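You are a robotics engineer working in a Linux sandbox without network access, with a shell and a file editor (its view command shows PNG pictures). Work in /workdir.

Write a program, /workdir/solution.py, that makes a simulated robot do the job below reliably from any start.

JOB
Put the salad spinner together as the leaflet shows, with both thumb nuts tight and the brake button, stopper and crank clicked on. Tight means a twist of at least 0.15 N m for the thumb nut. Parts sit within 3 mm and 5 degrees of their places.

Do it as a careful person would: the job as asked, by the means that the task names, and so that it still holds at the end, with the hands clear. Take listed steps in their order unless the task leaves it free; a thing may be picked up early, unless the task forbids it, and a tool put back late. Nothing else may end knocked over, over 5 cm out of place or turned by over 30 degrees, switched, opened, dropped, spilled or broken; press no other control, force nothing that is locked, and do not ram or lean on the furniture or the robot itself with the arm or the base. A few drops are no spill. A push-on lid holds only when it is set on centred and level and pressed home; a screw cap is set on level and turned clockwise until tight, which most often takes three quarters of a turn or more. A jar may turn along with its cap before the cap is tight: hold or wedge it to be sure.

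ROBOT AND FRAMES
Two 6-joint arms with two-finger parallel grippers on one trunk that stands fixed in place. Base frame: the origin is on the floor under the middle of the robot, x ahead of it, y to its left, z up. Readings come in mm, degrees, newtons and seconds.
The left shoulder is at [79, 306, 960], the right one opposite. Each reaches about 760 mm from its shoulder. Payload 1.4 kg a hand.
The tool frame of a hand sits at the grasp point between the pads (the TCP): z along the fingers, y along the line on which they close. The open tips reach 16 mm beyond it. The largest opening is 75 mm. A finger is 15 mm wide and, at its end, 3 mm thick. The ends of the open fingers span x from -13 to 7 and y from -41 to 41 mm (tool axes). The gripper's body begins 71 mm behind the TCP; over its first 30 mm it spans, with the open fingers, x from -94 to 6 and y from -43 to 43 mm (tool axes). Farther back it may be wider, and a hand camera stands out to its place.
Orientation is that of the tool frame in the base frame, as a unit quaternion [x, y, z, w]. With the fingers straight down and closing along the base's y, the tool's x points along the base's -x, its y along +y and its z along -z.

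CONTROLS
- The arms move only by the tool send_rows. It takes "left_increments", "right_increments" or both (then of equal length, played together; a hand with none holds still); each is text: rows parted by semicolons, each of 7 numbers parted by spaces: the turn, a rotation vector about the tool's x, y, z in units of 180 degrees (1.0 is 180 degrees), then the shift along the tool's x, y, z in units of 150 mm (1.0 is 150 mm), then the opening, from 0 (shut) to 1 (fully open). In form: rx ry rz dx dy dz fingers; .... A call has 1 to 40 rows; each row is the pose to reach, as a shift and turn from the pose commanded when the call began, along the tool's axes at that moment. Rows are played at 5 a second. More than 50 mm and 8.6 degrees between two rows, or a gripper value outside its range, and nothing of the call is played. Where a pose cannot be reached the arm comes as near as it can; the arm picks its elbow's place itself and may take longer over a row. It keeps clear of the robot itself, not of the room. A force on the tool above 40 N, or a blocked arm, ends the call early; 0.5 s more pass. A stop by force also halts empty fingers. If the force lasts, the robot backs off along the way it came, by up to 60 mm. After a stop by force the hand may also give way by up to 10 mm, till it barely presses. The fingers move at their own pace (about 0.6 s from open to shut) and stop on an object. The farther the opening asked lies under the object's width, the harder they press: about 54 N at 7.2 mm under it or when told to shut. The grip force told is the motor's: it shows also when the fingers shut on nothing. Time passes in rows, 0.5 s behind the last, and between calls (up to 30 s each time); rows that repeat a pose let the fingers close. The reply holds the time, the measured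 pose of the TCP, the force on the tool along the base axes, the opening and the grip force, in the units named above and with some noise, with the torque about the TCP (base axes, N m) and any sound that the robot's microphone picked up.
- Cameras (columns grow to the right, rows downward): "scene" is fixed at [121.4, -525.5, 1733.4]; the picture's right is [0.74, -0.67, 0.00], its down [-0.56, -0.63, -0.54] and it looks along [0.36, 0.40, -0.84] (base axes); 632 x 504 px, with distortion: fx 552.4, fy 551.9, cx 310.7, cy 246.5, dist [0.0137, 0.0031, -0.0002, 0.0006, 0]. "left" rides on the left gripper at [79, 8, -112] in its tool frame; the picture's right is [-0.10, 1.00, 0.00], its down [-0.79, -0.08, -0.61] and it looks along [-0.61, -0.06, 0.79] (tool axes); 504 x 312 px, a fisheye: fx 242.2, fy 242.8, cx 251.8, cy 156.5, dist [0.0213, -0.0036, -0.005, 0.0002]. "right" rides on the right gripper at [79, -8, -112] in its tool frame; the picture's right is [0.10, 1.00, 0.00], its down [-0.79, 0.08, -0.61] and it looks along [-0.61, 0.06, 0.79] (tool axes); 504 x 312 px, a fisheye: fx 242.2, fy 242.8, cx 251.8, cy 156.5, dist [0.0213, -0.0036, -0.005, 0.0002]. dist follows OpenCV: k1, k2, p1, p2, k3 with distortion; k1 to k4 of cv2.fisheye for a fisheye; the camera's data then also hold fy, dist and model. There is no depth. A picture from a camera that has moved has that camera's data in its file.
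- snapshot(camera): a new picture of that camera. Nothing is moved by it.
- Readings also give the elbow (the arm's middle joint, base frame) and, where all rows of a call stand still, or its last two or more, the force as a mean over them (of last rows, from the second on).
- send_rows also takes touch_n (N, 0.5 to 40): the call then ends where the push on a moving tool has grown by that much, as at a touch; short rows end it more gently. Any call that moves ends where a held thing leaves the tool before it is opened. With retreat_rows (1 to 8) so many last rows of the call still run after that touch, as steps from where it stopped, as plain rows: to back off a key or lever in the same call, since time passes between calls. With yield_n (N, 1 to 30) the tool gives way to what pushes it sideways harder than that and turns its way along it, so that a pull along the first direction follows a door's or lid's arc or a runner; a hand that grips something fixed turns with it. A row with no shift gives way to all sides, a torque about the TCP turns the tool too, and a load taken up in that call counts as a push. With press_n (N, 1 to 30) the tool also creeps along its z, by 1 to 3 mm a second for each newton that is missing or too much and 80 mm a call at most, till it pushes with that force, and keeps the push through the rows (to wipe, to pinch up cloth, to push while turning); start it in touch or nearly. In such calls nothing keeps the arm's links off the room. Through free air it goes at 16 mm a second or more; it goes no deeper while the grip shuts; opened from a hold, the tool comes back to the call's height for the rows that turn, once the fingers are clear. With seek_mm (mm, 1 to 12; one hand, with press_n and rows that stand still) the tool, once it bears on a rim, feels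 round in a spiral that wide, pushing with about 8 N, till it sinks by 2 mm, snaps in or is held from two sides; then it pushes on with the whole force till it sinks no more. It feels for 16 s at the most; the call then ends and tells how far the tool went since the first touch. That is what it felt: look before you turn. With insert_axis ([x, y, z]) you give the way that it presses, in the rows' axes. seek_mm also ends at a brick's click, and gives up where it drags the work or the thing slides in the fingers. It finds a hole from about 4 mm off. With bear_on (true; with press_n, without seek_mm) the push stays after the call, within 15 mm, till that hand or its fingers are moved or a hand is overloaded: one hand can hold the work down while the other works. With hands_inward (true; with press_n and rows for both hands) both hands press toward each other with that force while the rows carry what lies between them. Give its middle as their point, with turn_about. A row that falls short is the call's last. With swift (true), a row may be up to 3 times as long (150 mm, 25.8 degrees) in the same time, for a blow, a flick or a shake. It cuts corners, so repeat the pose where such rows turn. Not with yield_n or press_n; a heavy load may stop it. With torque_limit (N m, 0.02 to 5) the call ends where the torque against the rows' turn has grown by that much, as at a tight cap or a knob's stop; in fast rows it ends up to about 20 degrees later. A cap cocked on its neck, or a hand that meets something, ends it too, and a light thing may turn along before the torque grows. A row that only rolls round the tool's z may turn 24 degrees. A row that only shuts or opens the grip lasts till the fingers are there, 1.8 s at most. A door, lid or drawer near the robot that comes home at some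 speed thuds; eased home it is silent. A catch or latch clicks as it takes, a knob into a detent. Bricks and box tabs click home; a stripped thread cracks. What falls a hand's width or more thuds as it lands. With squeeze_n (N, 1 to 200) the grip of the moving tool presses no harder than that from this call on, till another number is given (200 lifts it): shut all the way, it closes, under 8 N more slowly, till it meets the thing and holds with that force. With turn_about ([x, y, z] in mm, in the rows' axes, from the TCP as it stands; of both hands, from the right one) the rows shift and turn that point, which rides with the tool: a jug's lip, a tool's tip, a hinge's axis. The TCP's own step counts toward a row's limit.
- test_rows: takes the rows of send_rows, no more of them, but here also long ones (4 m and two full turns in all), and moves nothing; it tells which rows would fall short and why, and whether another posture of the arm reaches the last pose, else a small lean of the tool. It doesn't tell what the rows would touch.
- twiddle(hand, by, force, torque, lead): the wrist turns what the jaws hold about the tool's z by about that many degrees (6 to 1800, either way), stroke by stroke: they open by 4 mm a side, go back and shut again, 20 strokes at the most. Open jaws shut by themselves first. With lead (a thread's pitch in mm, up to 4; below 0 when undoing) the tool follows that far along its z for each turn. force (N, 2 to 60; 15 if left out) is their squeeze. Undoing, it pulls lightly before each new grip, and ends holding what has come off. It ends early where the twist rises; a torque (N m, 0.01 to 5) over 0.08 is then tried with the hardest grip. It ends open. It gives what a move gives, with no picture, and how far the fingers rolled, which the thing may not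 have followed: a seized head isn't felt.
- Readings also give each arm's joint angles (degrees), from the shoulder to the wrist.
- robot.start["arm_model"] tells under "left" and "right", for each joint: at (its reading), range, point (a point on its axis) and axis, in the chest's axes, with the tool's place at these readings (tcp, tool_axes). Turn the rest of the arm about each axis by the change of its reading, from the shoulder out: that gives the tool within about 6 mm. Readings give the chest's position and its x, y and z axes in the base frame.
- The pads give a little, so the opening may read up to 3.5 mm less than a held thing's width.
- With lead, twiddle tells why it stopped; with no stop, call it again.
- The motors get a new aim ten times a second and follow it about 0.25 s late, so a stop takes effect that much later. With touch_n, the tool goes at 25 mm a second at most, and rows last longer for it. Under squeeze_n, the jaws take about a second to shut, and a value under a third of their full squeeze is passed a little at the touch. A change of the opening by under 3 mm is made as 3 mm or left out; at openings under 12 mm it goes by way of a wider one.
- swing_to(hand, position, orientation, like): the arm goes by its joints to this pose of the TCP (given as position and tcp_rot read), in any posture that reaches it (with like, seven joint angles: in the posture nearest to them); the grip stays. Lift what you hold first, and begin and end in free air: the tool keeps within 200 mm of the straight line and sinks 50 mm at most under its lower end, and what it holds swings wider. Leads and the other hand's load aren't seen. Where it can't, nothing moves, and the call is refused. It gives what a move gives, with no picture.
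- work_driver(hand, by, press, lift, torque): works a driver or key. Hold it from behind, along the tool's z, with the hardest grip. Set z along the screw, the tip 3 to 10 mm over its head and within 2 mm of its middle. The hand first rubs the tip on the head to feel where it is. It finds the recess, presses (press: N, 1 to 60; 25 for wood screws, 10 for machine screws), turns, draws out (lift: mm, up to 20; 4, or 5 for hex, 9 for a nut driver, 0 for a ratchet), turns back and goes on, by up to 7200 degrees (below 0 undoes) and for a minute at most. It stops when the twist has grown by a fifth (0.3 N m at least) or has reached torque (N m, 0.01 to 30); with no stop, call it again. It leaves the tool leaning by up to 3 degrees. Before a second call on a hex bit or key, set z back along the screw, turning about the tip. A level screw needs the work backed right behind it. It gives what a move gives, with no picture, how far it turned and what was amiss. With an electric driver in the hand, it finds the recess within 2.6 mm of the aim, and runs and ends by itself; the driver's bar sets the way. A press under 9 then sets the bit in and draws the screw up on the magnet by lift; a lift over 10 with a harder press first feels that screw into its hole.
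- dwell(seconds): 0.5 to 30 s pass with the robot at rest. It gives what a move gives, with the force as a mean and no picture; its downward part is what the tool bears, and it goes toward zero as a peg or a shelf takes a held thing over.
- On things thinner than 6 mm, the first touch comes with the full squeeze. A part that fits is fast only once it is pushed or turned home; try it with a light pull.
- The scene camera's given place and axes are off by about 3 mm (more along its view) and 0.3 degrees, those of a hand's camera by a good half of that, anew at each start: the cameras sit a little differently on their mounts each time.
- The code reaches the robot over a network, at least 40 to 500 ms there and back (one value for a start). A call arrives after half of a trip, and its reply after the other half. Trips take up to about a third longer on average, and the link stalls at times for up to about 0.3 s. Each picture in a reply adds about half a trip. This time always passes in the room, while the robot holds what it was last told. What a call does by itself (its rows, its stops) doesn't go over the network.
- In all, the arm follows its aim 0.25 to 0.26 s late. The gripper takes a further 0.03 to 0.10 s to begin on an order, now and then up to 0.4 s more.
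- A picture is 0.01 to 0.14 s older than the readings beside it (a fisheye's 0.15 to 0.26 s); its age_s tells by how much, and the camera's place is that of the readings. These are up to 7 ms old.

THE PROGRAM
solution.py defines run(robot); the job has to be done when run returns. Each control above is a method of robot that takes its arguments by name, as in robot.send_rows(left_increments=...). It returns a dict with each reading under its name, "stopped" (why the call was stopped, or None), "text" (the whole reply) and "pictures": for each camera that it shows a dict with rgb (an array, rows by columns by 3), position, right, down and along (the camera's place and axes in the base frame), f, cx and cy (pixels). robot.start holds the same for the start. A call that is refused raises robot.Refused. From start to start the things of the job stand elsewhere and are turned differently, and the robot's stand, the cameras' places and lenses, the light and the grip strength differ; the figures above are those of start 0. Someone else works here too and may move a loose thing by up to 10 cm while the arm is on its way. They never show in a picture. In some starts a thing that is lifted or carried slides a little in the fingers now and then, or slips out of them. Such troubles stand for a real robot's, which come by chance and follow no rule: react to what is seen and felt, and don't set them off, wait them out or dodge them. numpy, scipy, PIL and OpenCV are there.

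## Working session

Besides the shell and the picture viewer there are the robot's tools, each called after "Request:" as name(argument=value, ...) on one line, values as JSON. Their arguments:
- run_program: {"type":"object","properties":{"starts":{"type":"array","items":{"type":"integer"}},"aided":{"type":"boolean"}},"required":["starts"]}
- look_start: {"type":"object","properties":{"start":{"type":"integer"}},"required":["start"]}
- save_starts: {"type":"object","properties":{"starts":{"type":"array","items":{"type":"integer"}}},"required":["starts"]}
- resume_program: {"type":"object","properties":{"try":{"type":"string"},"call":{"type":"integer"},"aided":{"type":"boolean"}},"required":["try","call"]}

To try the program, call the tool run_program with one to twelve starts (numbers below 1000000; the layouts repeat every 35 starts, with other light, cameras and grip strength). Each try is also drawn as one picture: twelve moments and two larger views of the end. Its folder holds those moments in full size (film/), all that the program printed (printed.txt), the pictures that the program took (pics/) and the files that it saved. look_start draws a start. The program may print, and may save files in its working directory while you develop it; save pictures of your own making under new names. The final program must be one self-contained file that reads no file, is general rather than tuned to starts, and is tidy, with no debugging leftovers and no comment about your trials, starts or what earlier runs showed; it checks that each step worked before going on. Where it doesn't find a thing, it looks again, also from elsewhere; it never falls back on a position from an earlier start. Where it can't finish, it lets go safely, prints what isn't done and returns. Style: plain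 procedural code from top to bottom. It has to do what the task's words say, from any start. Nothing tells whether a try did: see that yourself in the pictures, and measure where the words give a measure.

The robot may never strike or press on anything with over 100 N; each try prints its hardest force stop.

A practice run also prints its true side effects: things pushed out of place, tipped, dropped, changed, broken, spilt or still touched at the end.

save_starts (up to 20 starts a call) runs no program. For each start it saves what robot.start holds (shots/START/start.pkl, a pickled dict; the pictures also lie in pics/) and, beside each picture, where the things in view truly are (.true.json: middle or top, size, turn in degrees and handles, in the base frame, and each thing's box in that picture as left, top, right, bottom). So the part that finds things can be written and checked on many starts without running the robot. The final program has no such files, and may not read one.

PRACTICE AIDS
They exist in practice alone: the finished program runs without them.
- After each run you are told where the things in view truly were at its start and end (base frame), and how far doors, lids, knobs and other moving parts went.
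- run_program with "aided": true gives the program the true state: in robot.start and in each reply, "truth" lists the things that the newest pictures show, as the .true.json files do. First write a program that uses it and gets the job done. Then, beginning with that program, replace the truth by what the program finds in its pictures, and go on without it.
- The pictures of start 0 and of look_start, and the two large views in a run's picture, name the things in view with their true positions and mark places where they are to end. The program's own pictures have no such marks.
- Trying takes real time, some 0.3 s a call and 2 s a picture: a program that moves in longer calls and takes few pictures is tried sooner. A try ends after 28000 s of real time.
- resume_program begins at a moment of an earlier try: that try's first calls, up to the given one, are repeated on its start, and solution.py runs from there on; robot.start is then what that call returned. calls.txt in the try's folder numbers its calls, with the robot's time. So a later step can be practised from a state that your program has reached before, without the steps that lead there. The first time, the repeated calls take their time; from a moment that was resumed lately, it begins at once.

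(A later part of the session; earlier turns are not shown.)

```bash
cd /workdir/dev; cat j1.py
```

```text
# ---------------------------------------------------------------- the survey

SIDE = {"left": ("cover", "basket", "drive gear", "idler gear", "pinion"),
        "right": ("lid", "crank", "button", "stopper", "first nut", "second nut", "spring")}


def outlooks(hand, scatter=0.0):
    """Poses high over the table that between them show all of it on this hand's side; scatter varies them."""
    poses = []
    for inward, radius, height, tilt in ((0, 310, 260, 5), (38, 380, 250, 10), (33, 520, 230, 30), (0, 450, 230, 20),
                                         (0, 230, 220, -10), (50, 290, 210, -10), (-28, 350, 230, 10)):
        heading = (CHANCE.uniform(-scatter, scatter) - inward) * np.sign(ARM_BASE[hand][1])
        point = np.r_[ARM_BASE[hand][:2], TABLE + height] + radius * rot("z", heading)[:, 0]
        poses.append(raised(hand, pose(point, hand_axes(heading, tilt)), 0))
    return poses


def note_large_things(view, sightings):
    """Adds what a picture shows of the large things to the sightings, and calibrates the arms by them."""
    for name in ["bowl"] + [name for name in SIDE[view["side"]] if name in LARGE]:
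        seen = sight(view, name)
        if seen and np.sqrt(np.diag(seen["covariance"])[:5]).max() < 3 and (name != "basket" or seen["quality"] > 0.8):
            seen["in camera"] = inverse(view["camera"]) @ seen["pose"]
            sightings.append(seen)
        elif seen and name not in THINGS:
            THINGS[name] = upright(seen["pose"], PARTS[name]["levels"][0])
    if sightings:
        calibrate(sightings)


def glimpses(views, name):
    """Where patches of a large thing's colour lie that could be a part of it, the nearest first."""
    points = []
    for view in views:
        for point, area in patches(view, PARTS[name]["colour"], TABLE + 40):
            if area > 0.3 * PARTS[name]["area"] and point[0] < 700 and abs(point[1] - ARM_BASE[view["side"]][1]) < 500:
                points += [point] * (stands_free(name, point) and all(math.dist(point, other) > 50 for other in points))
    return sorted(points, key=np.linalg.norm)


def survey_side(robot, hand, sightings):
    """Finds the large things on one side and learns the arm's errors by looking at them from several ways."""
    views, main, side = [], SIDE[hand][0], np.sign(ARM_BASE[hand][1])

    def look_from(T, height):
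        travel(robot, hand, raised(hand, T, height), height)
        views.append(look(robot, hand))
        note_large_things(views[-1], sightings)

    for T in outlooks(hand):
        if len(views) < 3 or main not in THINGS or ("bowl" not in THINGS and not glimpses(views, "bowl")):
            look_from(T, CRUISE)
    for name in (main, "bowl"):
        for point in glimpses(views, name)[:5]:
            for turn in (0, 40):
                if name not in THINGS:
                    look_from(viewpoint(hand, point, turn * side, 10, 300), CRUISE)
    for name, turn, tilt, distance in (("bowl", 0, 10, 300), ("bowl", 50, 0, 280), ("bowl", -40, 25, 260), (main, -55, 0, 250),
                                       (main, 0, 30, 200), (main, 55, 10, 220), (main, 0, -10, 260)):
        if name in THINGS:
            point = apply(THINGS[name], PARTS[name]["seed"]) + UP * (30 if name == "bowl" else 0)
            look_from(viewpoint(hand, point, turn * side, tilt, distance, [name]), TABLE + 140)
    park(robot, hand)
    if sum(seen["view"]["side"] == hand for seen in sightings) < 4:
        raise Trouble("the %s hand saw too little of the %s and the bowl" % (hand, main))
    ARMS[hand]["calibrated"] = True
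    return views


def map_ground(views):
    """Tells bare table from the trays, and both from all else, by their tints."""
    tints = []
    for view in views:
        eye = view["camera"][:3, 3]
        distance = np.linalg.norm(GRID - eye, axis=2)
        shown = (map_at(view, pixel_lines(view)[1].astype(float), GRID) > 0.9) & (distance < 520)
        scene = [(PARTS[name]["bulk"], shifted(T, -eye)) for name, T in THINGS.items()]
        shown[shown] = first_hits(scene, ((GRID - eye) / distance[..., None])[shown])[2] < 0
        red, green, blue = cv2.split(np.log(cv2.GaussianBlur(view["image"], (0, 0), 1) + 8))
        tints.append(np.ma.masked_array([map_at(view, tint, GRID) for tint in (red + blue - 2 * green, red - blue)], [~shown] * 2))
    tints = np.ma.median(np.ma.array(tints), axis=0)
    from_bowl = np.linalg.norm((GRID - THINGS["bowl"][:3, 3])[..., :2], axis=2)
    purple, warm = (tints - np.ma.median(tints[:, from_bowl < 130], axis=1)[:, None, None]).filled(9.0)
    table = ndimage.median_filter((np.abs(purple) < 0.06) & (np.abs(warm) < 0.2) | (from_bowl < 90), 5)
    tray = ndimage.binary_opening((np.abs(purple - 0.14) < 0.08) & (np.abs(warm - 0.05) < 0.2), np.ones((3, 3)))
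    gap, nearest = ndimage.distance_transform_edt(~(ndimage.binary_opening(table, np.ones((3, 3))) | tray), 5.0, return_indices=True)
    GROUND.update(tray=tray[tuple(nearest)], known=ndimage.binary_fill_holes(gap < 18), room=ndimage.distance_transform_edt(table, 5.0))


def likely_places(views, name):
    """The poses at which the views show a thing, those with the most to bear them out first."""
    found = [seen for view in views for seen in search_picture(view, name)]
    support = [seen["quality"] + sum(other["quality"] - 0.5 for other in found if apart(other["pose"], seen["pose"]) < 12) for seen in found]
    places = []
    for k in np.argsort(support)[::-1]:
        if all(apart(found[k]["pose"], T) > 12 for T in places):
            places.append(found[k]["pose"])
            if name=='spring': print('  candidate %.2f'%support[k],found[k]['pose'][:3,3].round(),error(name,found[k]['pose']))  #D
    return places


def follow_patch(view, name):
    """Takes a thing that doesn't show whole to be where a patch of its colour lies, if that is well off its old place."""
    model, old = PARTS[name], apply(THINGS[name], PARTS[name]["seed"])
    for point, area in patches(view, model["colour"], old[2]):
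        if 0.3 < area / model["area"] < 2 and 40 < math.dist(point, old) < 150 and stands_free(name, point):
            return note_place(name, shifted(THINGS[name], point - old))
    return None


def close_look(robot, name, turn=0.0, tilt=10.0, distance=220.0, hand=None):
    """Looks at a thing from nearby and notes where it is. Returns how far that is from where it was, or None if it doesn't show."""
    point = apply(THINGS[name], (0, -20, 60) if name == "bowl" else PARTS[name]["seed"])
    hand = hand or ("left" if point[1] > 0 else "right")
    go(robot, hand, viewpoint(hand, point, turn, tilt, distance, ["bowl", "basket"] if name in ("bowl", "basket") else [name]))
    view = look(robot, hand)
    seen = sight(view, name)
    print('  look',name,hand,seen and ('q%.2f'%seen['quality'],difference(seen['pose'],THINGS[name]).round(1),error(name,seen['pose'])))  #D
    if seen is None:
        if name in ASSEMBLY and name in LARGE:
            follow_patch(view, name)
        return None
    shift = apart(seen["pose"], THINGS[name])
    note_place(name, seen["pose"])
    return shift


def confirm(robot, name, T):
    """Whether looks from two sides agree that the thing stands at T."""
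    note_place(name, T)
    for turn, tilt, most in ((-25, 15, 15), (25, 15, 5)):
        shift = close_look(robot, name, turn, tilt, 260 if name in LARGE else 190)
        if shift is None or shift > most:
            del THINGS[name]
            return False
    return True


def seek(robot, name):
    """Looks all over the table for a thing."""
    last = THINGS.pop(name, None)
    for hand in sorted(ARMS, key=lambda hand: name not in SIDE[hand]):
        for T in outlooks(hand, 10.0):
            go(robot, hand, T)
            if any(confirm(robot, name, place) for place in likely_places([look(robot, hand)], name)[:3]):
                if last is not None and not PARTS[name]["marker"]:
                    THINGS[name] = pose(THINGS[name][:3, 3], last[:3, :3])
                return
    raise Trouble("the %s wasn't found" % name)


def locate(robot, name, hand=None):
    """Makes sure where a thing is now."""
    if name not in THINGS:
        return seek(robot, name)
    for turn, tilt, distance in ((0, 10, 220), (40, 10, 280), (-40, 20, 260), (0, 5, 320), (20, 25, 220)):
        shift = close_look(robot, name, turn, tilt, distance + 20 * (name == "bowl"), hand)
        if shift is not None and shift < 10:
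            return None
    if name in ASSEMBLY and len(ASSEMBLY) > 1:
        raise Trouble("the %s doesn't show" % name)
    return seek(robot, name)


def survey(robot):
    """Calibrates both arms, maps the table and notes the parts on it."""
    THINGS.clear()
    GROUND.clear()
    for hand in ARMS:
        ARMS[hand].update(errors=np.zeros(16), calibrated=False, opening=1.0)
        swing(robot, hand, joints_for(hand, rest_pose(hand)))
    sightings = []
    views = survey_side(robot, "right", sightings) + survey_side(robot, "left", sightings)
    if "bowl" not in THINGS:
        seek(robot, "bowl")
    map_ground([pose_view(view) for view in views])
    for hand, names in SIDE.items():
        for name in names:
            if name not in THINGS:
                places = likely_places([view for view in views if view["side"] == hand or name == "spring"], name)
                if name == "spring":
                    any(confirm(robot, name, place) for place in places[:5])
                elif places:
                    THINGS[name] = upright(places[0])


def find_parts(robot):
    """Seeks the parts that the survey didn't show."""
    for name in SIDE["left"] + SIDE["right"]:
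        if name not in THINGS:
            seek(robot, name)
    GROUND["front"] = min(THINGS["bowl"][0, 3], sorted(T[0, 3] for T in THINGS.values())[1])
    # The parts with hexagons lie square to the cover on their tray.
    for name in ("basket", "pinion", "drive gear"):
        THINGS[name] = pose(THINGS[name][:3, 3], THINGS["cover"][:3, :3])
```

```bash
cd /workdir/dev; cat j2.py; cat top.py
```

```text
# ---------------------------------------------------------------- putting it together

def seat(base, point, entry, turns=range(0, 360, 15), forces=(0, 2, 4), top=None, slack=3.5):
    """A part's place on its base. The two meet at the height entry over it; forces work the part down from there.

    Within slack of its place it counts as in. A part that has to click is pushed at the height top over its origin.
    """
    return {"base": base, "poses": np.array([pose(point, rot("z", turn)) for turn in turns]), "entry": entry,
            "forces": forces, "top": top, "slack": slack}


CLICKED = set()
HEXAGON = range(0, 360, 60)
SEATS = {
    "basket": seat("bowl", (0, 0, 10), 14, HEXAGON),
    "lid": seat("bowl", (0, 0, 94.3), 14, [0]),
    "pinion": seat("lid", (0, 0, 0), 10.5, HEXAGON),
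    "idler gear": seat("lid", IDLER + (0,), 10),
    "drive gear": seat("lid", DRIVE + (0,), 10, HEXAGON),
    "cover": seat("lid", (0, 0, 0), 27, [0]),
    "first nut": seat("lid", STUDS[0] + (11,), 5, forces=(0, 2, 3), slack=2.5),
    "second nut": seat("lid", STUDS[1] + (11,), 5, forces=(0, 2, 3), slack=2.5),
    "spring": seat("lid", WELL + (2,), 16, forces=(0, 1), slack=8.0),
    "button": seat("lid", WELL + (9,), 10, top=21),
    "stopper": seat("lid", PORT + (1,), 7, top=20),
    "crank": seat("lid", DRIVE + (21.5,), 10.5, HEXAGON, top=15),
}


def site_costs(sites):
    """How awkward the whole job is with the bowl at each of these poses, or turned a little from it."""
    total = np.zeros(len(sites))
    for name, place in SEATS.items():
        if name not in LARGE:
            total += np.maximum(0, 155 - np.linalg.norm((sites - THINGS[name])[:, :2, 3], axis=1)) / 2.5
        poses = place["poses"][::max(1, len(place["poses"]) // 8)]
        poses = poses if place["base"] == "bowl" else SEATS["lid"]["poses"] @ poses
        slips = np.array([pose(axes=rot("z", turn)) for turn in ((-9, 9) if len(poses) == 1 else (0,))])
        goals = (sites[:, None] @ slips)[:, :, None] @ poses
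        costs = [carry_costs(hand, name, grip_options(hand, name), goals).min((2, 3), initial=80.0) for hand in ARMS]
        total += np.min(costs, 0).max(1) * (2 if "nut" in name else 1)
    return total


def free_sites():
    """Poses for the bowl on bare table, clear of the parts and no nearer to the table's edge than they are."""
    here, points = THINGS["bowl"][:3, 3], GRID[::4, ::4].reshape(-1, 3)
    others = {name: apply(T, PARTS[name]["seed"]) for name, T in THINGS.items() if name != "bowl"}
    points = [point for point in points if ground_at("room", point) > 82 and GROUND["front"] <= point[0] < here[0] + 30 and abs(point[1] - here[1]) < 130
              and all(math.dist(point[:2], other[:2]) > 108 + PARTS[name]["radius"] for name, other in others.items())]
    points = sorted(points, key=lambda point: max(math.dist(point[:2], base[:2]) for base in ARM_BASE.values()))[:14]
    return np.array([pose(np.r_[point[:2], here[2]], rot("z", turn)) for point in points + [here] for turn in range(0, 360, 15)])


def place_bowl(robot):
    """Stands the bowl where both hands can work on it, unless it is well placed as it is."""
    for _ in range(3):
        locate(robot, "bowl")
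        sites = free_sites()
        costs = site_costs(np.concatenate([[THINGS["bowl"]], sites]))
        print('sites',len(sites),'now %.0f best %.0f'%(costs[0],costs.min()),THINGS['bowl'][:2,3].round(),round(bearing(THINGS['bowl'][:3,0])))  #D
        if costs[0] < costs.min() + 15:
            return
        plan = plan_carry("bowl", sites, costs[1:] - costs.min())
        if costs[0] < costs.min() + plan["cost"] + 8:
            return
        print('  to',plan['goal'][:2,3].round(),round(bearing(plan['goal'][:3,0])))  #D
        hand = plan["hand"]
        pick(robot, "bowl", plan)
        held = ARMS[hand]["held"]
        way = bowl_way(hand, held["origin"], plan["goal"], plan["hold"])
        if way is None:
            raise Trouble("the bowl can't be taken to its place")
        play(robot, hand, leading(hand, paced(hand, way, 16.0)))
        held["origin"] = plan["goal"]
        see_held(look(robot, hand))
        set_down(robot, hand, plan["goal"])


def note_base(view, base, place):
    """Notes where a base is, most exactly at a place on it. Returns whether it showed."""
    seen = sight(view, base)
    print('  base',base,seen and ('q%.2f'%seen['quality'],difference(seen['pose'],THINGS[base]).round(1),error(base,seen['pose'])))  #D
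    if seen:
        note_place(base, upright(seen["pose"] @ place) @ inverse(place))
    return seen is not None


def hover(robot, hand, base, place, height):
    """Holds the part so high over its place on the base and looks at both. Returns whether the base showed."""
    for _ in range(3):
        goal = THINGS[base] @ place
        T = raised(hand, shifted(goal @ inverse(in_hand(hand)), UP * height), 0)
        (move if apart(T, aim(hand)) < 20 else go)(robot, hand, T)
        view = look(robot, hand)
        see_held(view)
        if ARMS[hand]["held"]["name"] == "lid" or not note_base(view, base, place):
            return False
        if apart(THINGS[base] @ place, goal) < 8:
            return True
    raise Trouble("the %s doesn't stay in its place" % base)


def greatest_push(hand, T):
    """How hard the hand can push down at T before its soft joints give too far."""
    q = straight(hand, T, T)[0]
    give = difference(forward(hand, pushing(hand, q, 1.0)), forward(hand, q))
    return min(27.0, 104 / np.linalg.norm(give[:3]), 17.3 / np.linalg.norm(give[3:]))


def click_home(robot, hand, goal):
    """Pushes ever harder till the part clicks."""
    most = greatest_push(hand, goal @ inverse(in_hand(hand)))
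    for force in list(np.arange(8, most - 1, 4)) + [most]:
        if "snap" not in ARMS[hand]["heard"]:
            press(robot, hand, goal, force)
    press(robot, hand, goal, 0, count=3)


def push_home(robot, name):
    """Pushes a part that stands in its place with the shut fingers. Returns whether it clicked."""
    point, options = apply(THINGS[name], UP * SEATS[name]["top"]), []
    for hand in ARMS:
        for heading in bearing(point - ARM_BASE[hand]) + np.arange(-60, 61, 15):
            for tilt in (-6, 0, 6, 12, 18, 24, 30):
                T = grip_pose(point, hand_axes(heading, tilt))
                if joints_for(hand, T) is not None:
                    cost = reach_cost(hand, name, T) + crowding(hand, shifted(T, UP * 8), 0, ()) + (tilt / 16) ** 2
                    options.append((cost - greatest_push(hand, T), hand, inverse(THINGS[name]) @ T))
    if not options:
        raise Trouble("the %s is out of reach" % name)
    _, hand, hold = min(options, key=lambda option: option[0])
    ARMS[hand].update(opening=0.0, heard="")
    go(robot, hand, shifted(THINGS[name] @ hold, UP * 30))
    if not note_base(look(robot, hand), "lid", inverse(THINGS["lid"]) @ THINGS[name]):
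        raise Trouble("the lid doesn't show")
    print('  push',name,hand,'most %.0f'%greatest_push(hand,THINGS[name]@hold))  #D
    lower(robot, hand, THINGS[name] @ hold, 3.0)
    click_home(robot, hand, THINGS[name] @ hold)
    lift(robot, hand, 45)
    return "snap" in ARMS[hand]["heard"]


# Shifts along and across the hand's heading, to try where a part sticks; and turns, to find a hexagon's fit.
SHIFTS = [(0, 0), (0, 0), (2.5, 0), (-2.5, 0), (0, 2.2), (0, -2.2), (5, 0), (-5, 0), (3, 2.5), (-3, -2.5), (3, -2.5), (-3, 2.5)]
TURNS = [(0, 0, turn) for turn in (0, 15, -15, 30)]


def insert(robot, hand, name, place):
    """Puts the held part in its place, trying a little differently each time it sticks. Returns the place that it took."""
    spec = SEATS[name]
    base, entry = spec["base"], spec["entry"]
    tries = [shift + (0,) for shift in SHIFTS]
    if name == "pinion":
        tries = TURNS + tries[2:6] + TURNS[1:]
    for count, (along, across, turn) in enumerate(tries):
        tried, high = place @ pose(axes=rot("z", turn)), max(headroom(name), entry + 30)
        if count % 4 == 0 and not hover(robot, hand, base, tried, high) and (count or name != "lid"):
            locate(robot, base, other_hand(hand))
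            hover(robot, hand, base, tried, high)
        hover(robot, hand, base, tried, entry + 14)
        goal = shifted(THINGS[base] @ tried, rot("z", bearing(aim(hand)[:3, 1]) - 90) @ (along, across, 0))
        lower(robot, hand, shifted(goal, UP * entry), 4.5)
        height = push_down(robot, hand, goal, spec["forces"])
        if name == "lid":
            rub(robot, hand, goal, 4.0, 6.0 * (height > 3))
            height = push_down(robot, hand, goal, spec["forces"][1:])
        print('  insert',name,'try',along,across,turn,'height %.1f'%height)  #D
        # Fingertips that reach below a part touch down first, and leave it the last bit to slide.
        overhang = np.clip(1 - apply(inverse(in_hand(hand)), FINGERTIPS)[:, 2].min(), 0, 3)
        if -6 < height < spec["slack"] + overhang:
            if spec["top"]:
                click_home(robot, hand, goal)
            return tried
        if name == "spring" and abs(height - 15) < 6:
            # It stands on the well's rim, whose height tells how far it is from the camera.
            line = in_hand(hand)[:3, 3] - MOUNT[hand][:3, 3]
            ARMS[hand]["held"]["place"] = shifted(in_hand(hand), line * (15 - height) / (aim(hand)[2, :3] @ line))
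        relax(robot, hand)
        lift(robot, hand, entry + 14 - height, 6.0)
    raise Trouble("the %s won't go into its place" % name)


def shows_in_place(robot, name):
    """Whether a part that was put in is seen in its place, from one side or another."""
    base = SEATS[name]["base"]
    for turn, tilt in ((0, 5), (45, 15), (-45, 15)):
        point = apply(THINGS[name], PARTS[name]["seed"])
        hand = "left" if point[1] > 0 else "right"
        ARMS[hand]["opening"] = 1.0
        go(robot, hand, viewpoint(hand, point, turn, tilt, 220 if name in LARGE else 180, ASSEMBLY))
        view = look(robot, hand)
        if base == "lid" and not note_base(view, base, inverse(THINGS[base]) @ THINGS[name]):
            locate(robot, base)
            continue
        seen = sighting(view, name, THINGS[name], 3, (6, 4, 3, 2, 2))
        miss = difference(seen["pose"], THINGS[name])
        print('  check',name,hand,'q%.2f'%seen['quality'],miss.round(1),relative(name))  #D
        off, askew = np.linalg.norm(miss[:3]), np.linalg.norm(miss[3:5])
        if seen["quality"] > 0.38 and off < (9 if base == "bowl" else 5) and askew < 2.5 and abs(miss[5]) < 5:
            return True
    return False


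def put_in(robot, name):
    """Fetches a part and puts it in its place."""
    base, poses = SEATS[name]["base"], SEATS[name]["poses"]
    bowl_open = base == "bowl" and ("lid" not in THINGS or apart(THINGS["lid"], THINGS["bowl"]) > 150)
    if bowl_open:
        locate(robot, "bowl")
    locate(robot, name)
    plan = plan_carry(name, THINGS[base] @ poses)
    hand, place = plan["hand"], inverse(THINGS[base]) @ plan["goal"]
    if name == "lid" and bowl_open:
        # The held lid hides the bowl, so the empty hand looks at it from where it will hold the lid.
        ARMS[hand]["opening"] = 1.0
        go(robot, hand, shifted(plan["goal"] @ plan["hold"], UP * 30))
        if not note_base(look(robot, hand), "bowl", np.eye(4)):
            raise Trouble("the bowl doesn't show")
    pick(robot, name, plan)
    ARMS[hand]["heard"] = ""
    place = insert(robot, hand, name, place)
    if "snap" in ARMS[hand]["heard"]:
        CLICKED.add(name)
    release(robot, hand)
    THINGS[name] = THINGS[base] @ place
    ASSEMBLY.append(name)


def join_lid(*names):
    for name in names:
        JOINED[name] = [moved(piece, inverse(THINGS["lid"]) @ THINGS[name]) for piece in PARTS[name]["solids"]]


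def fit_part(robot, name):
    """Puts a part in its place and makes sure that it is there: by its click, else by looking."""
    if name not in ASSEMBLY:
        put_in(robot, name)
    if SEATS[name]["top"] and (name in CLICKED or push_home(robot, name)):
        join_lid(name)
    elif not shows_in_place(robot, name):
        ASSEMBLY.remove(name)
        raise Trouble("the %s doesn't show in its place" % name)
    elif SEATS[name]["top"]:
        raise Trouble("the %s didn't click" % name)
    elif name == "basket":
        PARTS["bowl"].update(FILLED_BOWL)
        ASSEMBLY.remove(name)
        del THINGS[name]
    elif name == "lid":
        locate(robot, name)
    elif name == "cover":
        join_lid("drive gear", "cover")


def plan_stroke(hand, point):
    """The longest clockwise stroke about an upright axis: its worth, the hand's tilt, and its headings."""
    best, headings = (-math.inf, 0, []), bearing(point - ARM_BASE[hand]) + np.arange(90, -91, -5)
    for tilt in (2, 10, 18, 26, 34):
        poses = np.array([grip_pose(point, hand_axes(heading, tilt)) for heading in headings])
        labels, count = ndimage.label((strain(hand, poses) < 7) & np.isfinite(strain(hand, shifted(poses, UP * 16))))
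        for label in range(1, count + 1):
            best = max(best, (5 * np.sum(labels == label) - 2.5 * tilt, tilt, list(headings[labels == label])))
    return best


def twist(hand):
    return ARMS[hand]["reply"][hand + "_ft_torque"][2]


def turn_nut(robot, hand, point, tilt, headings):
    """One stroke, pushing down so that the bowl stays put. Returns how far it turned, and whether the nut is tight."""
    arm = ARMS[hand]
    way = [straight(hand, T, T)[0] - arm["sag"] for T in (grip_pose(point, hand_axes(heading, tilt)) for heading in headings)]
    rows, done, firm = leading(hand, way), 0, 0
    while done < len(way) - 1:
        ahead = min(len(way) - 1, done + (1 if firm else 5))
        part = rows[done + 1:ahead + 1]
        play(robot, hand, [pushing(hand, q, 20 if firm else 12) for q in part + part[-1:] * 2])
        done = ahead
        print('    turn',5*done,'M',arm['reply'][hand+'_ft_torque'],'F',arm['reply'][hand+'_force'],'lag %.1f'%(read_joints(hand)-arm['command'])[5])  #D
        firm = firm + 1 if twist(hand) > 0.17 else 0
        if (firm > 1 and twist(hand) > 0.3) or (firm > 4 and twist(hand) > 0.26):
            return 5 * done, True
    return 5 * done, False


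def tighten(robot, name):
    """Screws a nut down, stroke by stroke."""
    stud = SEATS[name]["poses"][0][:3, 3] * (1, 1, 0)
    tips = stud + UP * 24.5
    hand = max(ARMS, key=lambda hand: plan_stroke(hand, apply(THINGS["lid"], tips))[0] + 10 * (hand == "right"))
    arm, turned = ARMS[hand], 0.0
    arm["opening"] = 38 / 75
    while turned < 3200:
        point = apply(THINGS["lid"], tips)
        _, tilt, headings = plan_stroke(hand, point)
        if len(headings) < 5:
            raise Trouble("the %s is out of reach" % name)
        first = hand_axes(headings[0], tilt)
        if turned == 0:
            T = grip_pose(point, first)
            go(robot, hand, raised(hand, T, T[2, 3] + 30))
        else:
            back = [hand_axes(heading, tilt) for heading in headings[::-2] if heading > last] + [first]
            back = [grip_pose(point + UP * 3, axes) for axes in back]
            play(robot, hand, leading(hand, [straight(hand, T, T)[0] - arm["sag"] for T in back]))
        note_base(look(robot, hand), "lid", pose(stud))
        if math.dist(apply(THINGS["lid"], tips), point) > 10:
            raise Trouble("the lid isn't where it was")
        print('  stroke',hand,'tilt',tilt,5*len(headings)-5,relative(name))  #D
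        point = apply(THINGS["lid"], tips)
        T = grip_pose(point, first)
        if turned == 0:
            move(robot, hand, T, 8.0)
        arrive(robot, hand, straight(hand, T, T)[0], 2.0)
        set_fingers(robot, hand, 0, 4)
        if abs(finger_gap(hand) - 24) > 4:
            raise Trouble("the %s isn't on its stud" % name)
        angle, tight = turn_nut(robot, hand, point, tilt, headings)
        turned, last = turned + angle, headings[0] - angle
        relax(robot, hand)
        set_fingers(robot, hand, 38, 3)
        if tight:
            print('  tight after',turned)  #D
            THINGS[name] = THINGS["lid"] @ pose(stud + UP * 4.8)
            join_lid(name)
            lift(robot, hand, 50)
            return locate(robot, "lid", hand)
    raise Trouble("the %s doesn't get tight" % name)


# ---------------------------------------------------------------- the job

def recover(robot):
    """After a trouble: frees the hands, and puts down what they still hold."""
    for hand, arm in ARMS.items():
        if np.linalg.norm((aim(hand) - rest_pose(hand))[:3, 3]) < 40 and not arm["stopped"] and not arm["held"]:
            continue
        relax(robot, hand)
        if arm["held"] and not in_grip(hand):
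            THINGS[arm["held"]["name"]] = upright(held_pose(hand), arm["held"]["origin"][2, 3])
            arm["held"] = None
        if not arm["held"]:
            set_fingers(robot, hand, max(finger_gap(hand) + 12, 30))
        lift(robot, hand, min(45.0, CRUISE + 10 - aim(hand)[2, 3]))
        if arm["stopped"]:
            swing(robot, hand, arm["command"])
        if arm["held"]:
            set_down(robot, hand, free_spot(hand))


def persist(robot, action, *arguments):
    """Does a step, starting it afresh after a trouble. Returns whether it got done."""
    for attempt in range(8):
        try:
            if attempt:
                recover(robot)
                if "front" in GROUND and action is not clear_hands:
                    locate(robot, "lid" if "lid" in ASSEMBLY else "bowl")
            action(robot, *arguments)
            return True
        except (Trouble, robot.Refused) as trouble:
            print("trouble: %s" % trouble)
    return False


def clear_hands(robot):
    recover(robot)
    for hand in ARMS:
        park(robot, hand)


def job_steps():
    steps = [("survey the table", survey), ("find the parts", find_parts), ("place the bowl", place_bowl)]
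    for name in SEATS:
        steps.append(("fit the " + name, fit_part, name))
        if "nut" in name:
            steps.append(("tighten the " + name, tighten, name))
    return steps


def run(robot):
    ARMS.update({hand: new_arm(robot.start, hand) for hand in ARM_BASE})
    steps = job_steps()
    while steps and persist(robot, *steps[0][1:]):
        steps.pop(0)
    if not persist(robot, clear_hands):
        steps.append(("take the hands away",))
    print("not done: " + ", ".join(step[0] for step in steps) if steps else "the salad spinner is put together")
"""Puts the salad spinner together.

The hand cameras find the parts by their colours and measure them by fitting solid models to their edges. Sightings
of the large parts calibrate both arms first. Each part is then gripped, measured in the hand, lined up over its
place, worked home and checked; a step that goes wrong is begun afresh.
"""
```

```bash
cd /workdir/dev; cat dbg.py r1.py r2.py; cat t70.py drops.py sa.sh res.py ed.py
```

```text
import pickle, time, copy, traceback, base64, zlib
np.set_printoptions(precision=2, suppress=True, linewidth=200, legacy='1.25')
class Rec:
    """development wrapper: logs every call"""
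    def __init__(s,robot):
        s.r=robot; s.Refused=robot.Refused; s.start=robot.start; s.log=[dict(name='start',args={},reply=robot.start)]; s.truth={}; s.take(robot.start)
    def take(s,rep):
        if rep.get('pictures') and 'truth' in rep: TRUTH[0]=rep['truth']
        for t in rep.get('truth',[]):
            n=t['name']
            if n=='thumb nut':
                old=[k for k in ('nutA','nutB') if k in s.truth]
                d=[np.linalg.norm(np.array(s.truth[k]['centre'])-t['centre']) for k in old]
                n=old[int(np.argmin(d))] if old and (len(old)==2 or min(d)<30) else ('nutA','nutB')[len(old)]
            s.truth[n]=t
    def __getattr__(s,n):
        f=getattr(s.r,n)
        def g(**k):
            rep=f(**k); s.log.append(dict(name=n,args=k,reply=rep))
            if n=='snapshot': s.log[-1]['pre']=copy.deepcopy(dict(THINGS=THINGS,ASSEMBLY=ASSEMBLY,held=ARMS[k['camera']]['held'],stack=[x.name for x in traceback.extract_stack()[-6:-2]]))
            s.take(rep); CALL[0]=len(s.log)-1+s.log[0].get('first',0)
            if rep.get('stopped') or rep.get('heard'): print('  !!',rep.get('stopped'),rep.get('heard'))
            return rep
        return g
    def note(s,**k): s.log[-1].setdefault('note',{}).update(k)
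    def mark(s,tag):
        s.note(state=copy.deepcopy({k:globals()[k] for k in STATE_NAMES}),tag=tag,truth=copy.deepcopy(s.truth)); print('==',tag,'call',len(s.log)-1+s.log[0].get('first',0),'t',max((a['reply'] or {}).get('time',0) for a in ARMS.values()))
    def save(s):
        if not getattr(builtins,'REPLAY',False): pickle.dump(s.log,open('log.pkl','wb'))
STATE_NAMES=['ARMS','THINGS','GROUND','ASSEMBLY','DONE','CLICKED','JOINED']; DONE={}; TRUTH=[[]]
DEBUG=[]
def robot_debug(view,name,quality):
    if DEBUG: DEBUG[0](view,name,quality)
TRUE_NAMES={'bowl':'spinner bowl','basket':'spinner basket','lid':'spinner lid','pinion':'yellow pinion','idler gear':'blue idler gear','drive gear':'white drive gear','cover':'gear cover','spring':'brake spring','crank':'crank wheel','button':'brake button','stopper':'rinse stopper','left tray':'first spinner tray','right tray':'second spinner tray'}
CENTRES={'bowl':(0,-6.3,0),'lid':(0,-6.3,-11),'cover':(27,0,0)}
def versus(robot,names=None):
    out=[]
    for n,T in THINGS.items():
        if names and n not in names: continue
        c=apply(T,CENTRES.get(n,(0,0,0)))
        C=[robot.truth[k] for k in ([TRUE_NAMES[n]] if n in TRUE_NAMES else ['nutA','nutB']) if k in robot.truth]
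        if not C: out.append(n+' ?'); continue
        t=min(C,key=lambda t:np.linalg.norm(np.array(t['centre'])-c))
        out.append('%s %s%s'%(n,(c-np.r_[t['centre'][:2],t['foot_top_z'][0]]).round(1),' y%.1f'%wrap(bearing(T[:3,0])-t.get('yaw',0)) if PARTS[n]['marker'] or 'tray' in n else ''))
    print('vs truth:','; '.join(out))
import builtins,sys
OUT=[]; CALL=[0]
def print(*a,**k):
    OUT.append('%4d '%CALL[0]+' '.join(str(x) for x in a).replace('array','').replace("'",''))
    if getattr(builtins,'ECHO',False): builtins.print(*a)
def finish(robot):
    robot.save()
    if not getattr(builtins,'REPLAY',False): open('out.txt','w').write('\n'.join(OUT)+'\n')
    builtins.print(OUT[-1][-400:])

def resume(robot):
    robot=Rec(robot); S=pickle.loads(zlib.decompress(base64.b64decode(STATE)))
    for k in STATE_NAMES: globals()[k].clear(); (globals()[k].extend if k=='ASSEMBLY' else globals()[k].update)(S.get(k,{}))
    if 'basket' not in THINGS and 'cover' in THINGS: PARTS['bowl'].update(FILLED_BOWL)
    robot.log[0]['first']=S['FIRST']; robot.truth=S['TRUTH']; robot.take(robot.start)
    return robot
def tell(robot,*names):
    for n in names:
        t=robot.truth.get(TRUE_NAMES.get(n,n))
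        if t: print('  true',n,t['centre'],'yaw',t.get('yaw'),'tilt',t.get('tilt'),t['foot_top_z'])

def true_of(name,near=None):
    C=[t for t in TRUTH[0] if t['name']==TRUE_NAMES.get(name,'thumb nut') and 'centre' in t]
    if not C: return None
    t=C[0] if near is None else min(C,key=lambda t:np.linalg.norm(np.array(t['centre'])-near))
    R=rot('z',t.get('yaw') or 0); c=np.array(CENTRES.get(name,(0,0,0)),float)
    return pose(np.r_[t['centre'][:2],t['centre'][2]-HALF[name]],R)@pose(-c),t
HALF={'bowl':50.5,'basket':47.5,'lid':14,'pinion':5,'idler gear':5,'drive gear':16,'cover':9,'spring':13,'first nut':14,'second nut':14,'crank':17.5,'button':10.5,'stopper':10}
def error(name,T):
    r=true_of(name,T[:3,3])
    if r is None: return ''
    return 'E[%.1f %.1f %.1f y%.0f t%.0f]'%(*(T-r[0])[:3,3],wrap(bearing(T[:3,0])-bearing(r[0][:3,0])) if PARTS[name]['marker'] or name in('pinion','basket') else 0,r[1].get('tilt') or 0)
def relative(name):
    b=true_of(SEATS[name]['base']); r=b and true_of(name,apply(b[0],SEATS[name]['poses'][0][:3,3]))
    if not r: return ''
    D=inverse(b[0])@r[0]
    return 'R[%.1f %.1f %.1f y%.0f t%.0f]'%(*(D[:3,3]-SEATS[name]['poses'][0][:3,3]),bearing(D[:3,0]),r[1].get('tilt') or 0)
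def run(robot):
    robot = resume(robot) if 'STATE' in globals() else Rec(robot)
    try:
        if 'STATE' not in globals(): ARMS.update({hand: new_arm(robot.start, hand) for hand in ARM_BASE})
        for k,(text,*step) in enumerate(job_steps()):
            if k<DONE.get('n',0): continue
            if not persist(robot,*step): persist(robot,clear_hands); raise Trouble(text)
            if k==1: versus(robot)
            DONE['n']=k+1; robot.mark(text.split('the ')[1]+'T'*text.startswith('tight'))
            if text==globals().get('LAST'): break
        persist(robot,clear_hands)
        print('all done; troubles:',[l[:70] for l in OUT if 'trouble:' in l][:5])
    except Exception as e:
        print(traceback.format_exc()[-1500:]); print('FAILED',repr(e))
    finish(robot)
def drop(robot, name, rng, natural):
    locate(robot, name)
    base = SEATS[name]["base"]
    B = THINGS[base] if base in ASSEMBLY else THINGS["bowl"] @ SEATS["lid"]["poses"][0]
    plan = plan_carry(name, B @ SEATS[name]["poses"]); hand = plan["hand"]; arm = ARMS[hand]
    pick(robot, name, plan)
    origin = arm["held"]["origin"]
    T = shifted(aim(hand), UP * rng.uniform(0, 1) * (CRUISE - aim(hand)[2, 3]))
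    if not natural:
        for _ in range(20):
            P = nudged(shifted(aim(hand), UP * rng.uniform(15, 50)), np.r_[0, 0, 0, rot('z', rng.uniform(0, 360))[:, 0] * rng.uniform(35, 55)])
            if joints_for(hand, P) is not None and clearance(P, 75) > 15: T = P; break
    T = raised(hand, T, 0)
    move(robot, hand, T)
    z = held_pose(hand)[2, 3] - origin[2, 3]
    rows = lambda o, n: "; ".join(["0 0 0 0 0 0 %g" % o] * n)
    robot.send_rows(**{hand + "_increments": rows(0, 2)}, squeeze_n=1)
    arm["reply"] = robot.send_rows(**{hand + "_increments": rows(1, 12)}, squeeze_n=200)
    arm.update(held=None, opening=1.0); THINGS[name] = origin
    go(robot, hand, viewpoint(hand, apply(origin, PARTS[name]["seed"]), 0, 10, 320, [name]))
    look(robot, hand); robot.note(drop=name, kind='far', origin=origin, natural=natural)
    known = [T[:3, 3] for other, T in THINGS.items() if other != name and 'nut' in other]
    def mine():
        C = [t for t in TRUTH[0] if t['name'] == TRUE_NAMES.get(name, 'thumb nut') and 'centre' in t]
        return next((t for t in C if 'nut' not in name or all(math.dist(t['centre'][:2], p[:2]) > 8 for p in known)), None)
    t = mine()
    if t is None:
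        robot.snapshot(camera='scene'); t = mine()
    print('DROP', name, 'natural' if natural else 'tilted', 'from %.0f' % z, t and ('moved %.0f' % math.dist(t['centre'][:2], apply(origin, CENTRES.get(name, (0, 0, 0)))[:2]), t['centre'], 'tilt', t['tilt'], 'yaw', t['yaw'], t['foot_top_z'], t['size']))
    if t is None or t['centre'][2] < 700:
        del THINGS[name]; return False
    if t['tilt'] < 8 and name in ('basket', 'lid'): return True
    point = np.array(t['centre'])
    THINGS[name] = pose(np.r_[point[:2], t['foot_top_z'][0]], rot('z', t['yaw'])) @ pose(-np.array(CENTRES.get(name, (0, 0, 0)), float))
    for turn, tilt, distance in ((-35, 15, 190), (35, 15, 190), (0, 0, 200)):
        hand = "left" if point[1] > 0 else "right"
        go(robot, hand, viewpoint(hand, point, turn, tilt, distance + 60 * (name in LARGE), [name]))
        look(robot, hand); robot.note(drop=name, kind='near')
    return False

def run(robot):
    robot = Rec(robot)
    try:
        ARMS.update({hand: new_arm(robot.start, hand) for hand in ARM_BASE})
        rng = np.random.default_rng(int(abs(robot.start['left_position'][0]) * 10))
        persist(robot, survey); persist(robot, find_parts); robot.mark('parts')
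        for name in ('basket', 'lid', 'cover', 'drive gear', 'crank', 'first nut', 'second nut', 'button', 'stopper', 'spring', 'pinion'):
            try:
                if drop(robot, name, rng, name in LARGE or rng.uniform() < 0.45):
                    if name == 'basket' or 'basket' not in THINGS: fit_part(robot, name)
            except (Trouble, robot.Refused) as trouble:
                print('trouble', name, trouble)
                try: recover(robot)
                except (Trouble, robot.Refused) as trouble: print('again', trouble)
        print('end')
    except Exception as e:
        print(traceback.format_exc()[-1500:]); print('FAILED',repr(e))
    finish(robot)
from drops import *
import sol,time
for run,name,t,views,origin in drop_cases(sys.argv[1].split(',')):
    GROUND['front']=0; t0=time.time()
    far=search_picture(views[0],name)
    ok=lambda s:math.dist(middle_of(name,s['pose'])[:2],t['centre'][:2])<20
    found=[s for v in views[1:] for s in search_picture(v,name)[:6] if ok(s)]
    rows=[]
    for s in found:
        S=[sighting(v,name,s['pose'],2,(3,2,2)) for v in views[1:]]
        rows.append((np.mean([x['quality'] for x in S]),round(tilt_of(s['pose'])),round(bearing(s['pose'][:3,1])),s['pose'][2,3]))
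    best={}
    for r in sorted(rows,reverse=True): best.setdefault(r[1],r)
    print(run,name,'true',t['tilt'],'z',t['centre'][2],'| far',[(round(s['quality'],2),round(tilt_of(s['pose'])),ok(s)) for s in far[:1]],'| ',' '.join('%d:%.2f'%(k,r[0]) for k,r in best.items()),'%.0fs'%(time.time()-t0),'' if best and abs(list(best)[0]-t['tilt'])<26 else '  <<<<')
from sol import *
def drop_cases(names=None, runs='042_start*'):
    for d in sorted(glob.glob('/workdir/runs/'+runs)):
        L=load_run(os.path.basename(d)); S=next(e['note']['state'] for e in L if 'state' in e.get('note',{}))
        GROUND.clear(); GROUND.update(S['GROUND'])
        V={v['call']:v for v in logged_views(L)}
        cases={}
        for i,e in enumerate(L):
            n=e.get('note',{})
            if 'drop' in n and i in V: cases.setdefault(n['drop'],[]).append(i)
        for name,calls in cases.items():
            if len(calls)<4 or (names and name not in names): continue
            pre=L[calls[1]]['pre']; THINGS.clear(); THINGS.update(pre['THINGS']); ASSEMBLY[:]=pre['ASSEMBLY']
            at=apply(THINGS[name],CENTRES.get(name,(0,0,0)))
            C=[t for t in V[calls[-1]]['truth'] if t['name']==TRUE_NAMES.get(name,'thumb nut')]
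            if not C: continue
            t=min(C,key=lambda t:math.dist(t['centre'][:2],at[:2]))
            del THINGS[name]
            yield d[-3:],name,t,[V[c] for c in calls],L[calls[0]]['note']['origin']
if __name__=='__main__':
    I=[]
    for run,name,t,views,origin in drop_cases(sys.argv[1].split(',')):
        if t['tilt']<10: continue
        for v in views[1:int(sys.argv[2])+1]:
            c=project(v['picture'],apply(inverse(v['camera']),t['centre'])); half=32
            x0=int(np.clip(c[0]-half,0,504-2*half)); y0=int(np.clip(c[1]-half,0,312-2*half))
            im=cv2.resize(v['picture']['rgb'][y0:y0+2*half,x0:x0+2*half,::-1],None,fx=2.2,fy=2.2,interpolation=cv2.INTER_CUBIC)[::-1,::-1].copy()
            cv2.putText(im,'%s t%d'%(run,t['tilt']),(2,12),0,.4,(0,255,255)); I.append(im)
    cols=10
    while len(I)%cols: I.append(I[0]*0)
    cv2.imwrite('/tmp/a.png',np.vstack([np.hstack(I[i:i+cols]) for i in range(0,len(I),cols)]))
#!/bin/bash
for d in /workdir/runs/$1*; do python3 sm2.py $(basename $d) | cut -c1-${2:-420}; done
"""res.py RUN TAG : writes st.py holding the state marked TAG in that run, prints the call number"""
import sys,glob,pickle,zlib,base64
d=glob.glob('/workdir/runs/'+sys.argv[1]+'*')[0]
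L=pickle.load(open(d+'/log.pkl','rb'))
for i,e in enumerate(L):
    n=e.get('note',{})
    if n.get('tag')==sys.argv[2]:
        S=n['state']; first=L[0].get('first',0)
        for a in S['ARMS'].values(): a['reply']={k:v for k,v in a['reply'].items() if k not in('pictures','truth','text')}
        S['FIRST']=first+i; S['TRUTH']=n.get('truth',{})
        open('/workdir/dev/st.py','w').write('STATE=%r\n'%base64.b64encode(zlib.compress(pickle.dumps(S))))
        print(d.split('/')[-1],'call',first+i)
def sub(f,a,b,n=1):
    s=open(f).read(); assert s.count(a)>=1,(f,a); open(f,'w').write(s.replace(a,b) if n==0 else s.replace(a,b,n))
def between(f,a,b,new):
    s=open(f).read(); i=s.index(a); j=s.index(b,i) if b else len(s); open(f,'w').write(s[:i]+new+s[j:])
```

```bash
cd /workdir/runs; for p in basket lid pinion "idler gear" "drive gear" cover "first nut" "second nut" spring button stopper crank; do echo -n "$p: "; for d in 039* 040* 041*; do echo -n "$(grep -c "insert $p try" $d/out.txt) "; done; echo; done; grep -h "trouble:" 039*/out.txt 040*/out.txt 041*/out.txt | cut -c6-80 | sort | uniq -c | sort -rn; grep -h "DROP cover" 042*/out.txt | cut -c1-150; diff <(cd ../dev/old6; cat h.py j1.py j2.py g.py m.py) <(cd ../dev; cat h.py j1.py j2.py g.py m.py)
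```

```text
basket: 1 1 1 1 1 1 1 1 1 1 1 1 1 1 1 1 1 1 1 1 1 1 1 1 1 1 1 
lid: 1 1 1 1 1 1 1 1 1 1 1 1 1 1 1 1 1 1 1 1 1 1 1 1 1 1 1 
pinion: 1 1 1 1 1 1 1 1 1 1 1 1 1 1 1 1 1 1 1 1 1 1 1 1 1 1 1 
idler gear: 1 1 1 1 1 1 1 1 1 1 1 1 1 1 1 1 1 1 1 1 1 1 1 1 1 1 1 
drive gear: 3 1 1 1 1 1 2 1 1 1 1 1 1 1 1 1 1 1 1 2 1 1 1 1 1 1 1 
cover: 1 1 1 1 1 1 1 1 1 1 1 1 1 1 1 1 1 2 0 1 1 1 1 1 1 1 1 
first nut: 1 1 1 1 1 1 1 2 1 1 1 1 1 1 1 1 1 1 0 1 1 1 1 1 1 1 1 
second nut: 1 1 1 1 1 1 1 1 1 0 1 1 1 1 1 1 1 1 0 1 1 1 1 1 1 1 1 
spring: 1 4 1 1 1 1 1 1 1 0 1 1 1 9 2 1 2 1 0 2 1 1 1 1 1 2 4 
button: 0 1 1 2 2 2 1 1 1 0 2 4 1 1 2 2 1 1 0 1 1 1 1 1 1 2 14 
stopper: 0 1 1 1 1 1 1 1 1 0 14 2 1 1 1 1 1 1 0 1 1 1 1 2 1 1 1 
crank: 0 1 1 2 2 1 1 1 1 0 1 2 1 1 1 1 1 1 0 1 1 1 1 1 1 1 1 
      5 trouble: the first nut wasnt found
      5 trouble: the cover wasnt found
      3 trouble: the spring wasnt found
      3 trouble: the lid isnt where it was
      2 trouble: the left arm cant reach its aim
      2 trouble: the cover isnt where it was
      1 trouble: the stopper wont go into its place
      1 trouble: the spring isnt where it was
      1 trouble: the spring doesnt show in its place
      1 trouble: the right arm was stopped: stopped in row 11 (right hand): the hel
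      1 trouble: the right arm cant reach its aim
      1 trouble: the left arm was stopped: stopped in row 7 (left hand): the force 
      1 trouble: the left arm was stopped: stopped in row 6 (left hand): the held t
      1 trouble: the grip on the crank is wrong
      1 trouble: the first nut isnt on its stud
      1 trouble: the first nut doesnt show in its place
      1 trouble: the button wont go into its place
      1 all done; troubles: [1015 trouble: the stopper wont go into its place]
      1 all done; troubles: [1011 trouble: the button wont go into its place]
      1 all done; troubles: [ 901 trouble: the grip on the crank is wrong]
      1 all done; troubles: [ 506 trouble: the first nut isnt on its stud]
      1 all done; troubles: [ 380 trouble: the lid isnt where it was,  486 trouble:
      1 all done; troubles: [ 321 trouble: the right arm cant reach its aim]
      1 all done; troubles: [ 250 trouble: the left arm cant reach its aim,  279 tr
      1 all done; troubles: [ 133 trouble: the right arm was stopped: stopped in ro
 189 DROP cover natural from 112 (moved 8, [538.0, 154.0, 753.0], tilt, 0, yaw, -90.0, [744.0, 762.0], [106.0, 112.0, 18.0])
 181 DROP cover natural from 77 (moved 6, [480.0, 247.0, 753.0], tilt, 0, yaw, -87.0, [744.0, 762.0], [106.0, 112.0, 18.0])
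 183 DROP cover natural from 141 (moved 3, [493.0, 154.0, 753.0], tilt, 0, yaw, -90.0, [744.0, 762.0], [106.0, 112.0, 18.0])
 199 DROP cover natural from 66 (moved 9, [486.0, 186.0, 753.0], tilt, 0, yaw, -86.0, [744.0, 762.0], [106.0, 112.0, 18.0])
 196 DROP cover natural from 58 (moved 6, [541.0, 204.0, 753.0], tilt, 0, yaw, -90.0, [744.0, 762.0], [106.0, 112.0, 18.0])
 179 DROP cover natural from 71 (moved 5, [431.0, 85.0, 753.0], tilt, 0, yaw, -93.0, [744.0, 762.0], [106.0, 112.0, 18.0])
273d272
< CHANCE = np.random.default_rng(0)
399c398
<     THINGS[name] = upright(T)
---
>     note_place(name, T)
662c661
<         seen = sighting(view, name, THINGS[name], leeway(view, name, 3.0), (6, 4, 3, 2, 2))
---
>         seen = sighting(view, name, THINGS[name], 3, (6, 4, 3, 2, 2))
```

```bash
cd /workdir/dev; cat sol.py t64.py bench.py | head -150
```

```text
import os,sys
D=os.path.dirname(os.path.abspath(__file__))
import glob
for f in ['k.py','c.py','s.py','f.py','p.py','m.py','v.py','g.py','h.py']+sorted(os.path.basename(x) for x in glob.glob(D+'/j*.py'))+['dbg.py']:
    exec(compile(open(D+'/'+f).read(),f,'exec'))
del print
for h in ('left','right'): ARMS[h]=new_arm({h+"_joint angles":[0]*7},h)
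_s=open(D+'/lib.py').read(); exec(_s[_s.index('def draw'):_s.index('def rectify')])
builtins.REPLAY=True
class Replay:
    class Refused(Exception): pass
    def __init__(s,path,first=0):
        s.log=pickle.load(open(glob.glob('/workdir/runs/'+path)[0]+'/log.pkl','rb')); s.i=first; s.start=s.log[first]['reply']
    def __getattr__(s,n):
        def f(**k):
            s.i+=1
            if s.i>=len(s.log) or s.log[s.i]['name']!=n: raise EOFError('replay diverged at %d: %s'%(s.i,n))
            return s.log[s.i]['reply']
        return f
def reset():
    THINGS.clear()
    for h in ('left','right'): ARMS[h]=new_arm({h+"_joint angles":[0]*7},h)
def logged_views(log):
    """all views of a log, posed by the present calibration"""
    V=[]; gap={}
    for i,e in enumerate(log):
        for h in ARMS: gap[h]=e['reply'].get(h+'_finger_gap',gap.get(h))
        if e['name']=='snapshot':
            h=e['args']['camera']; p=e['reply']['pictures'][h]
            V.append(pose_view(dict(picture=p,image=balanced(p['rgb']),side=h,joints=solve_joints(h,camera_pose(p)@inverse(MOUNT[h])),gap=gap[h],call=i,truth=e['reply'].get('truth'))))
    return V
def true_pose(robot,n):
    t=robot.truth[TRUE_NAMES[n]]; R=rot('z',t['yaw']); return pose(np.r_[t['centre'][:2],t['foot_top_z'][0]],R)@pose(-np.array(CENTRES.get(n,(0,0,0)),float))
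def load_run(name):
    d=glob.glob('/workdir/runs/'+name+'*')[0]; L=pickle.load(open(d+'/log.pkl','rb'))
    S=next((e['note']['state'] for e in L if 'state' in e.get('note',{})),None); reset()
    if S is None: S=pickle.loads(zlib.decompress(base64.b64decode(eval(next(l for l in open(d+'/solution.py') if l.startswith('STATE='))[6:]))))
    for h in ARMS: ARMS[h].update(S['ARMS'][h])
    return L
def truth_pose(view,n):
    t=min((t for t in view['truth'] if t['name']==TRUE_NAMES.get(n,'thumb nut')),key=lambda t:np.linalg.norm(t['centre']-view['tool'][:3,3]),default=None)
    return t and pose(np.r_[t['centre'][:2],t['foot_top_z'][0]],rot('z',t['yaw']))@pose(-np.array(CENTRES.get(n,(0,0,0)),float))
from bench import *
import sol,inspect; sol.print=lambda *a,**k:None
# check and held views: quality and error for variants
src=open('f.py').read(); fe=src[src.index('def find_edges'):src.index('def find_wire')]
deep=fe.replace('np.arange(-reach - 3.0,','np.arange(-reach - 3.0,').replace("np.maximum(match[:, 1:-11], match[:, 3:-9])","np.maximum(np.maximum(match[:, 1:-11], match[:, :-12]), match[:, 3:-9])")
C0=dict(COLOURS)
VAR={'base':(fe,{}),'deep':(deep,{})}
rows={}
for run in sys.argv[1].split(','):
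  for v in states(run):
    held=ARMS[v['side']]['held']
    if 'shows_in_place' in v['stack'] and len(ASSEMBLY)>2: name=ASSEMBLY[-1]; kind='chk'; note_base(v,'lid',inverse(THINGS['lid'])@THINGS[name])
    elif held and 'hover' in v['stack']: name=held['name']; kind='held'
    elif 'pick' in v['stack'] and not held and 'nut' in sys.argv[2]:
        name=min(THINGS,key=lambda n:apart(THINGS[n],v['tool'])); kind='pick'
    else: continue
    if not any(x in name for x in sys.argv[2].split(',')): continue
    for k,(code,col) in VAR.items():
        exec(code,sol.__dict__); COLOURS.update(C0); COLOURS.update(col)
        if kind=='held':
            h0=copy.deepcopy(held); got=[]; f0=sol.fit; sol.fit=lambda *a:got.append(f0(*a)) or got[-1]; sol.see_held(v); sol.fit=f0; held.update(h0)
            q,x=got[0][2],got[0][0][:2]
        else:
            s=sol.sighting(v,name,THINGS[name],leeway(v,name,3),(6,4,3,2,2)); q=s['quality']; x=difference(s['pose'],THINGS[name])[:2]
        rows.setdefault((kind,name.replace('first ','').replace('second ',''),k),[]).append((q,np.linalg.norm(x)))
for k in sorted(rows):
    r=np.array(rows[k]); print(k,len(r),'q min/10/50',np.percentile(r[:,0],[0,10,50]).round(2),'shift 50/90/100',np.percentile(r[:,1],[50,90,100]).round(1))
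from sol import *
def states(run):
    """views of a run, each with the program's state before it"""
    for d in sorted(glob.glob('/workdir/runs/'+run+'*')):
        try: L=load_run(d.split('/')[-1])
        except Exception: continue
        for v in logged_views(L):
            pre=L[v['call']].get('pre')
            if pre is None or not ARMS['left']['calibrated']: continue
            THINGS.clear(); THINGS.update(copy.deepcopy(pre['THINGS'])); ASSEMBLY[:]=pre['ASSEMBLY']
            for h in ARMS: ARMS[h]['held']=None
            ARMS[v['side']]['held']=copy.deepcopy(pre['held']); ARMS[v['side']]['reply']={v['side']+'_finger_gap':v['gap']}
            TRUTH[0]=v['truth'] or []; v['stack']=pre['stack']; v['run']=d.split('/')[-1]; v['call']+=L[0].get('first',0)
            yield v
```

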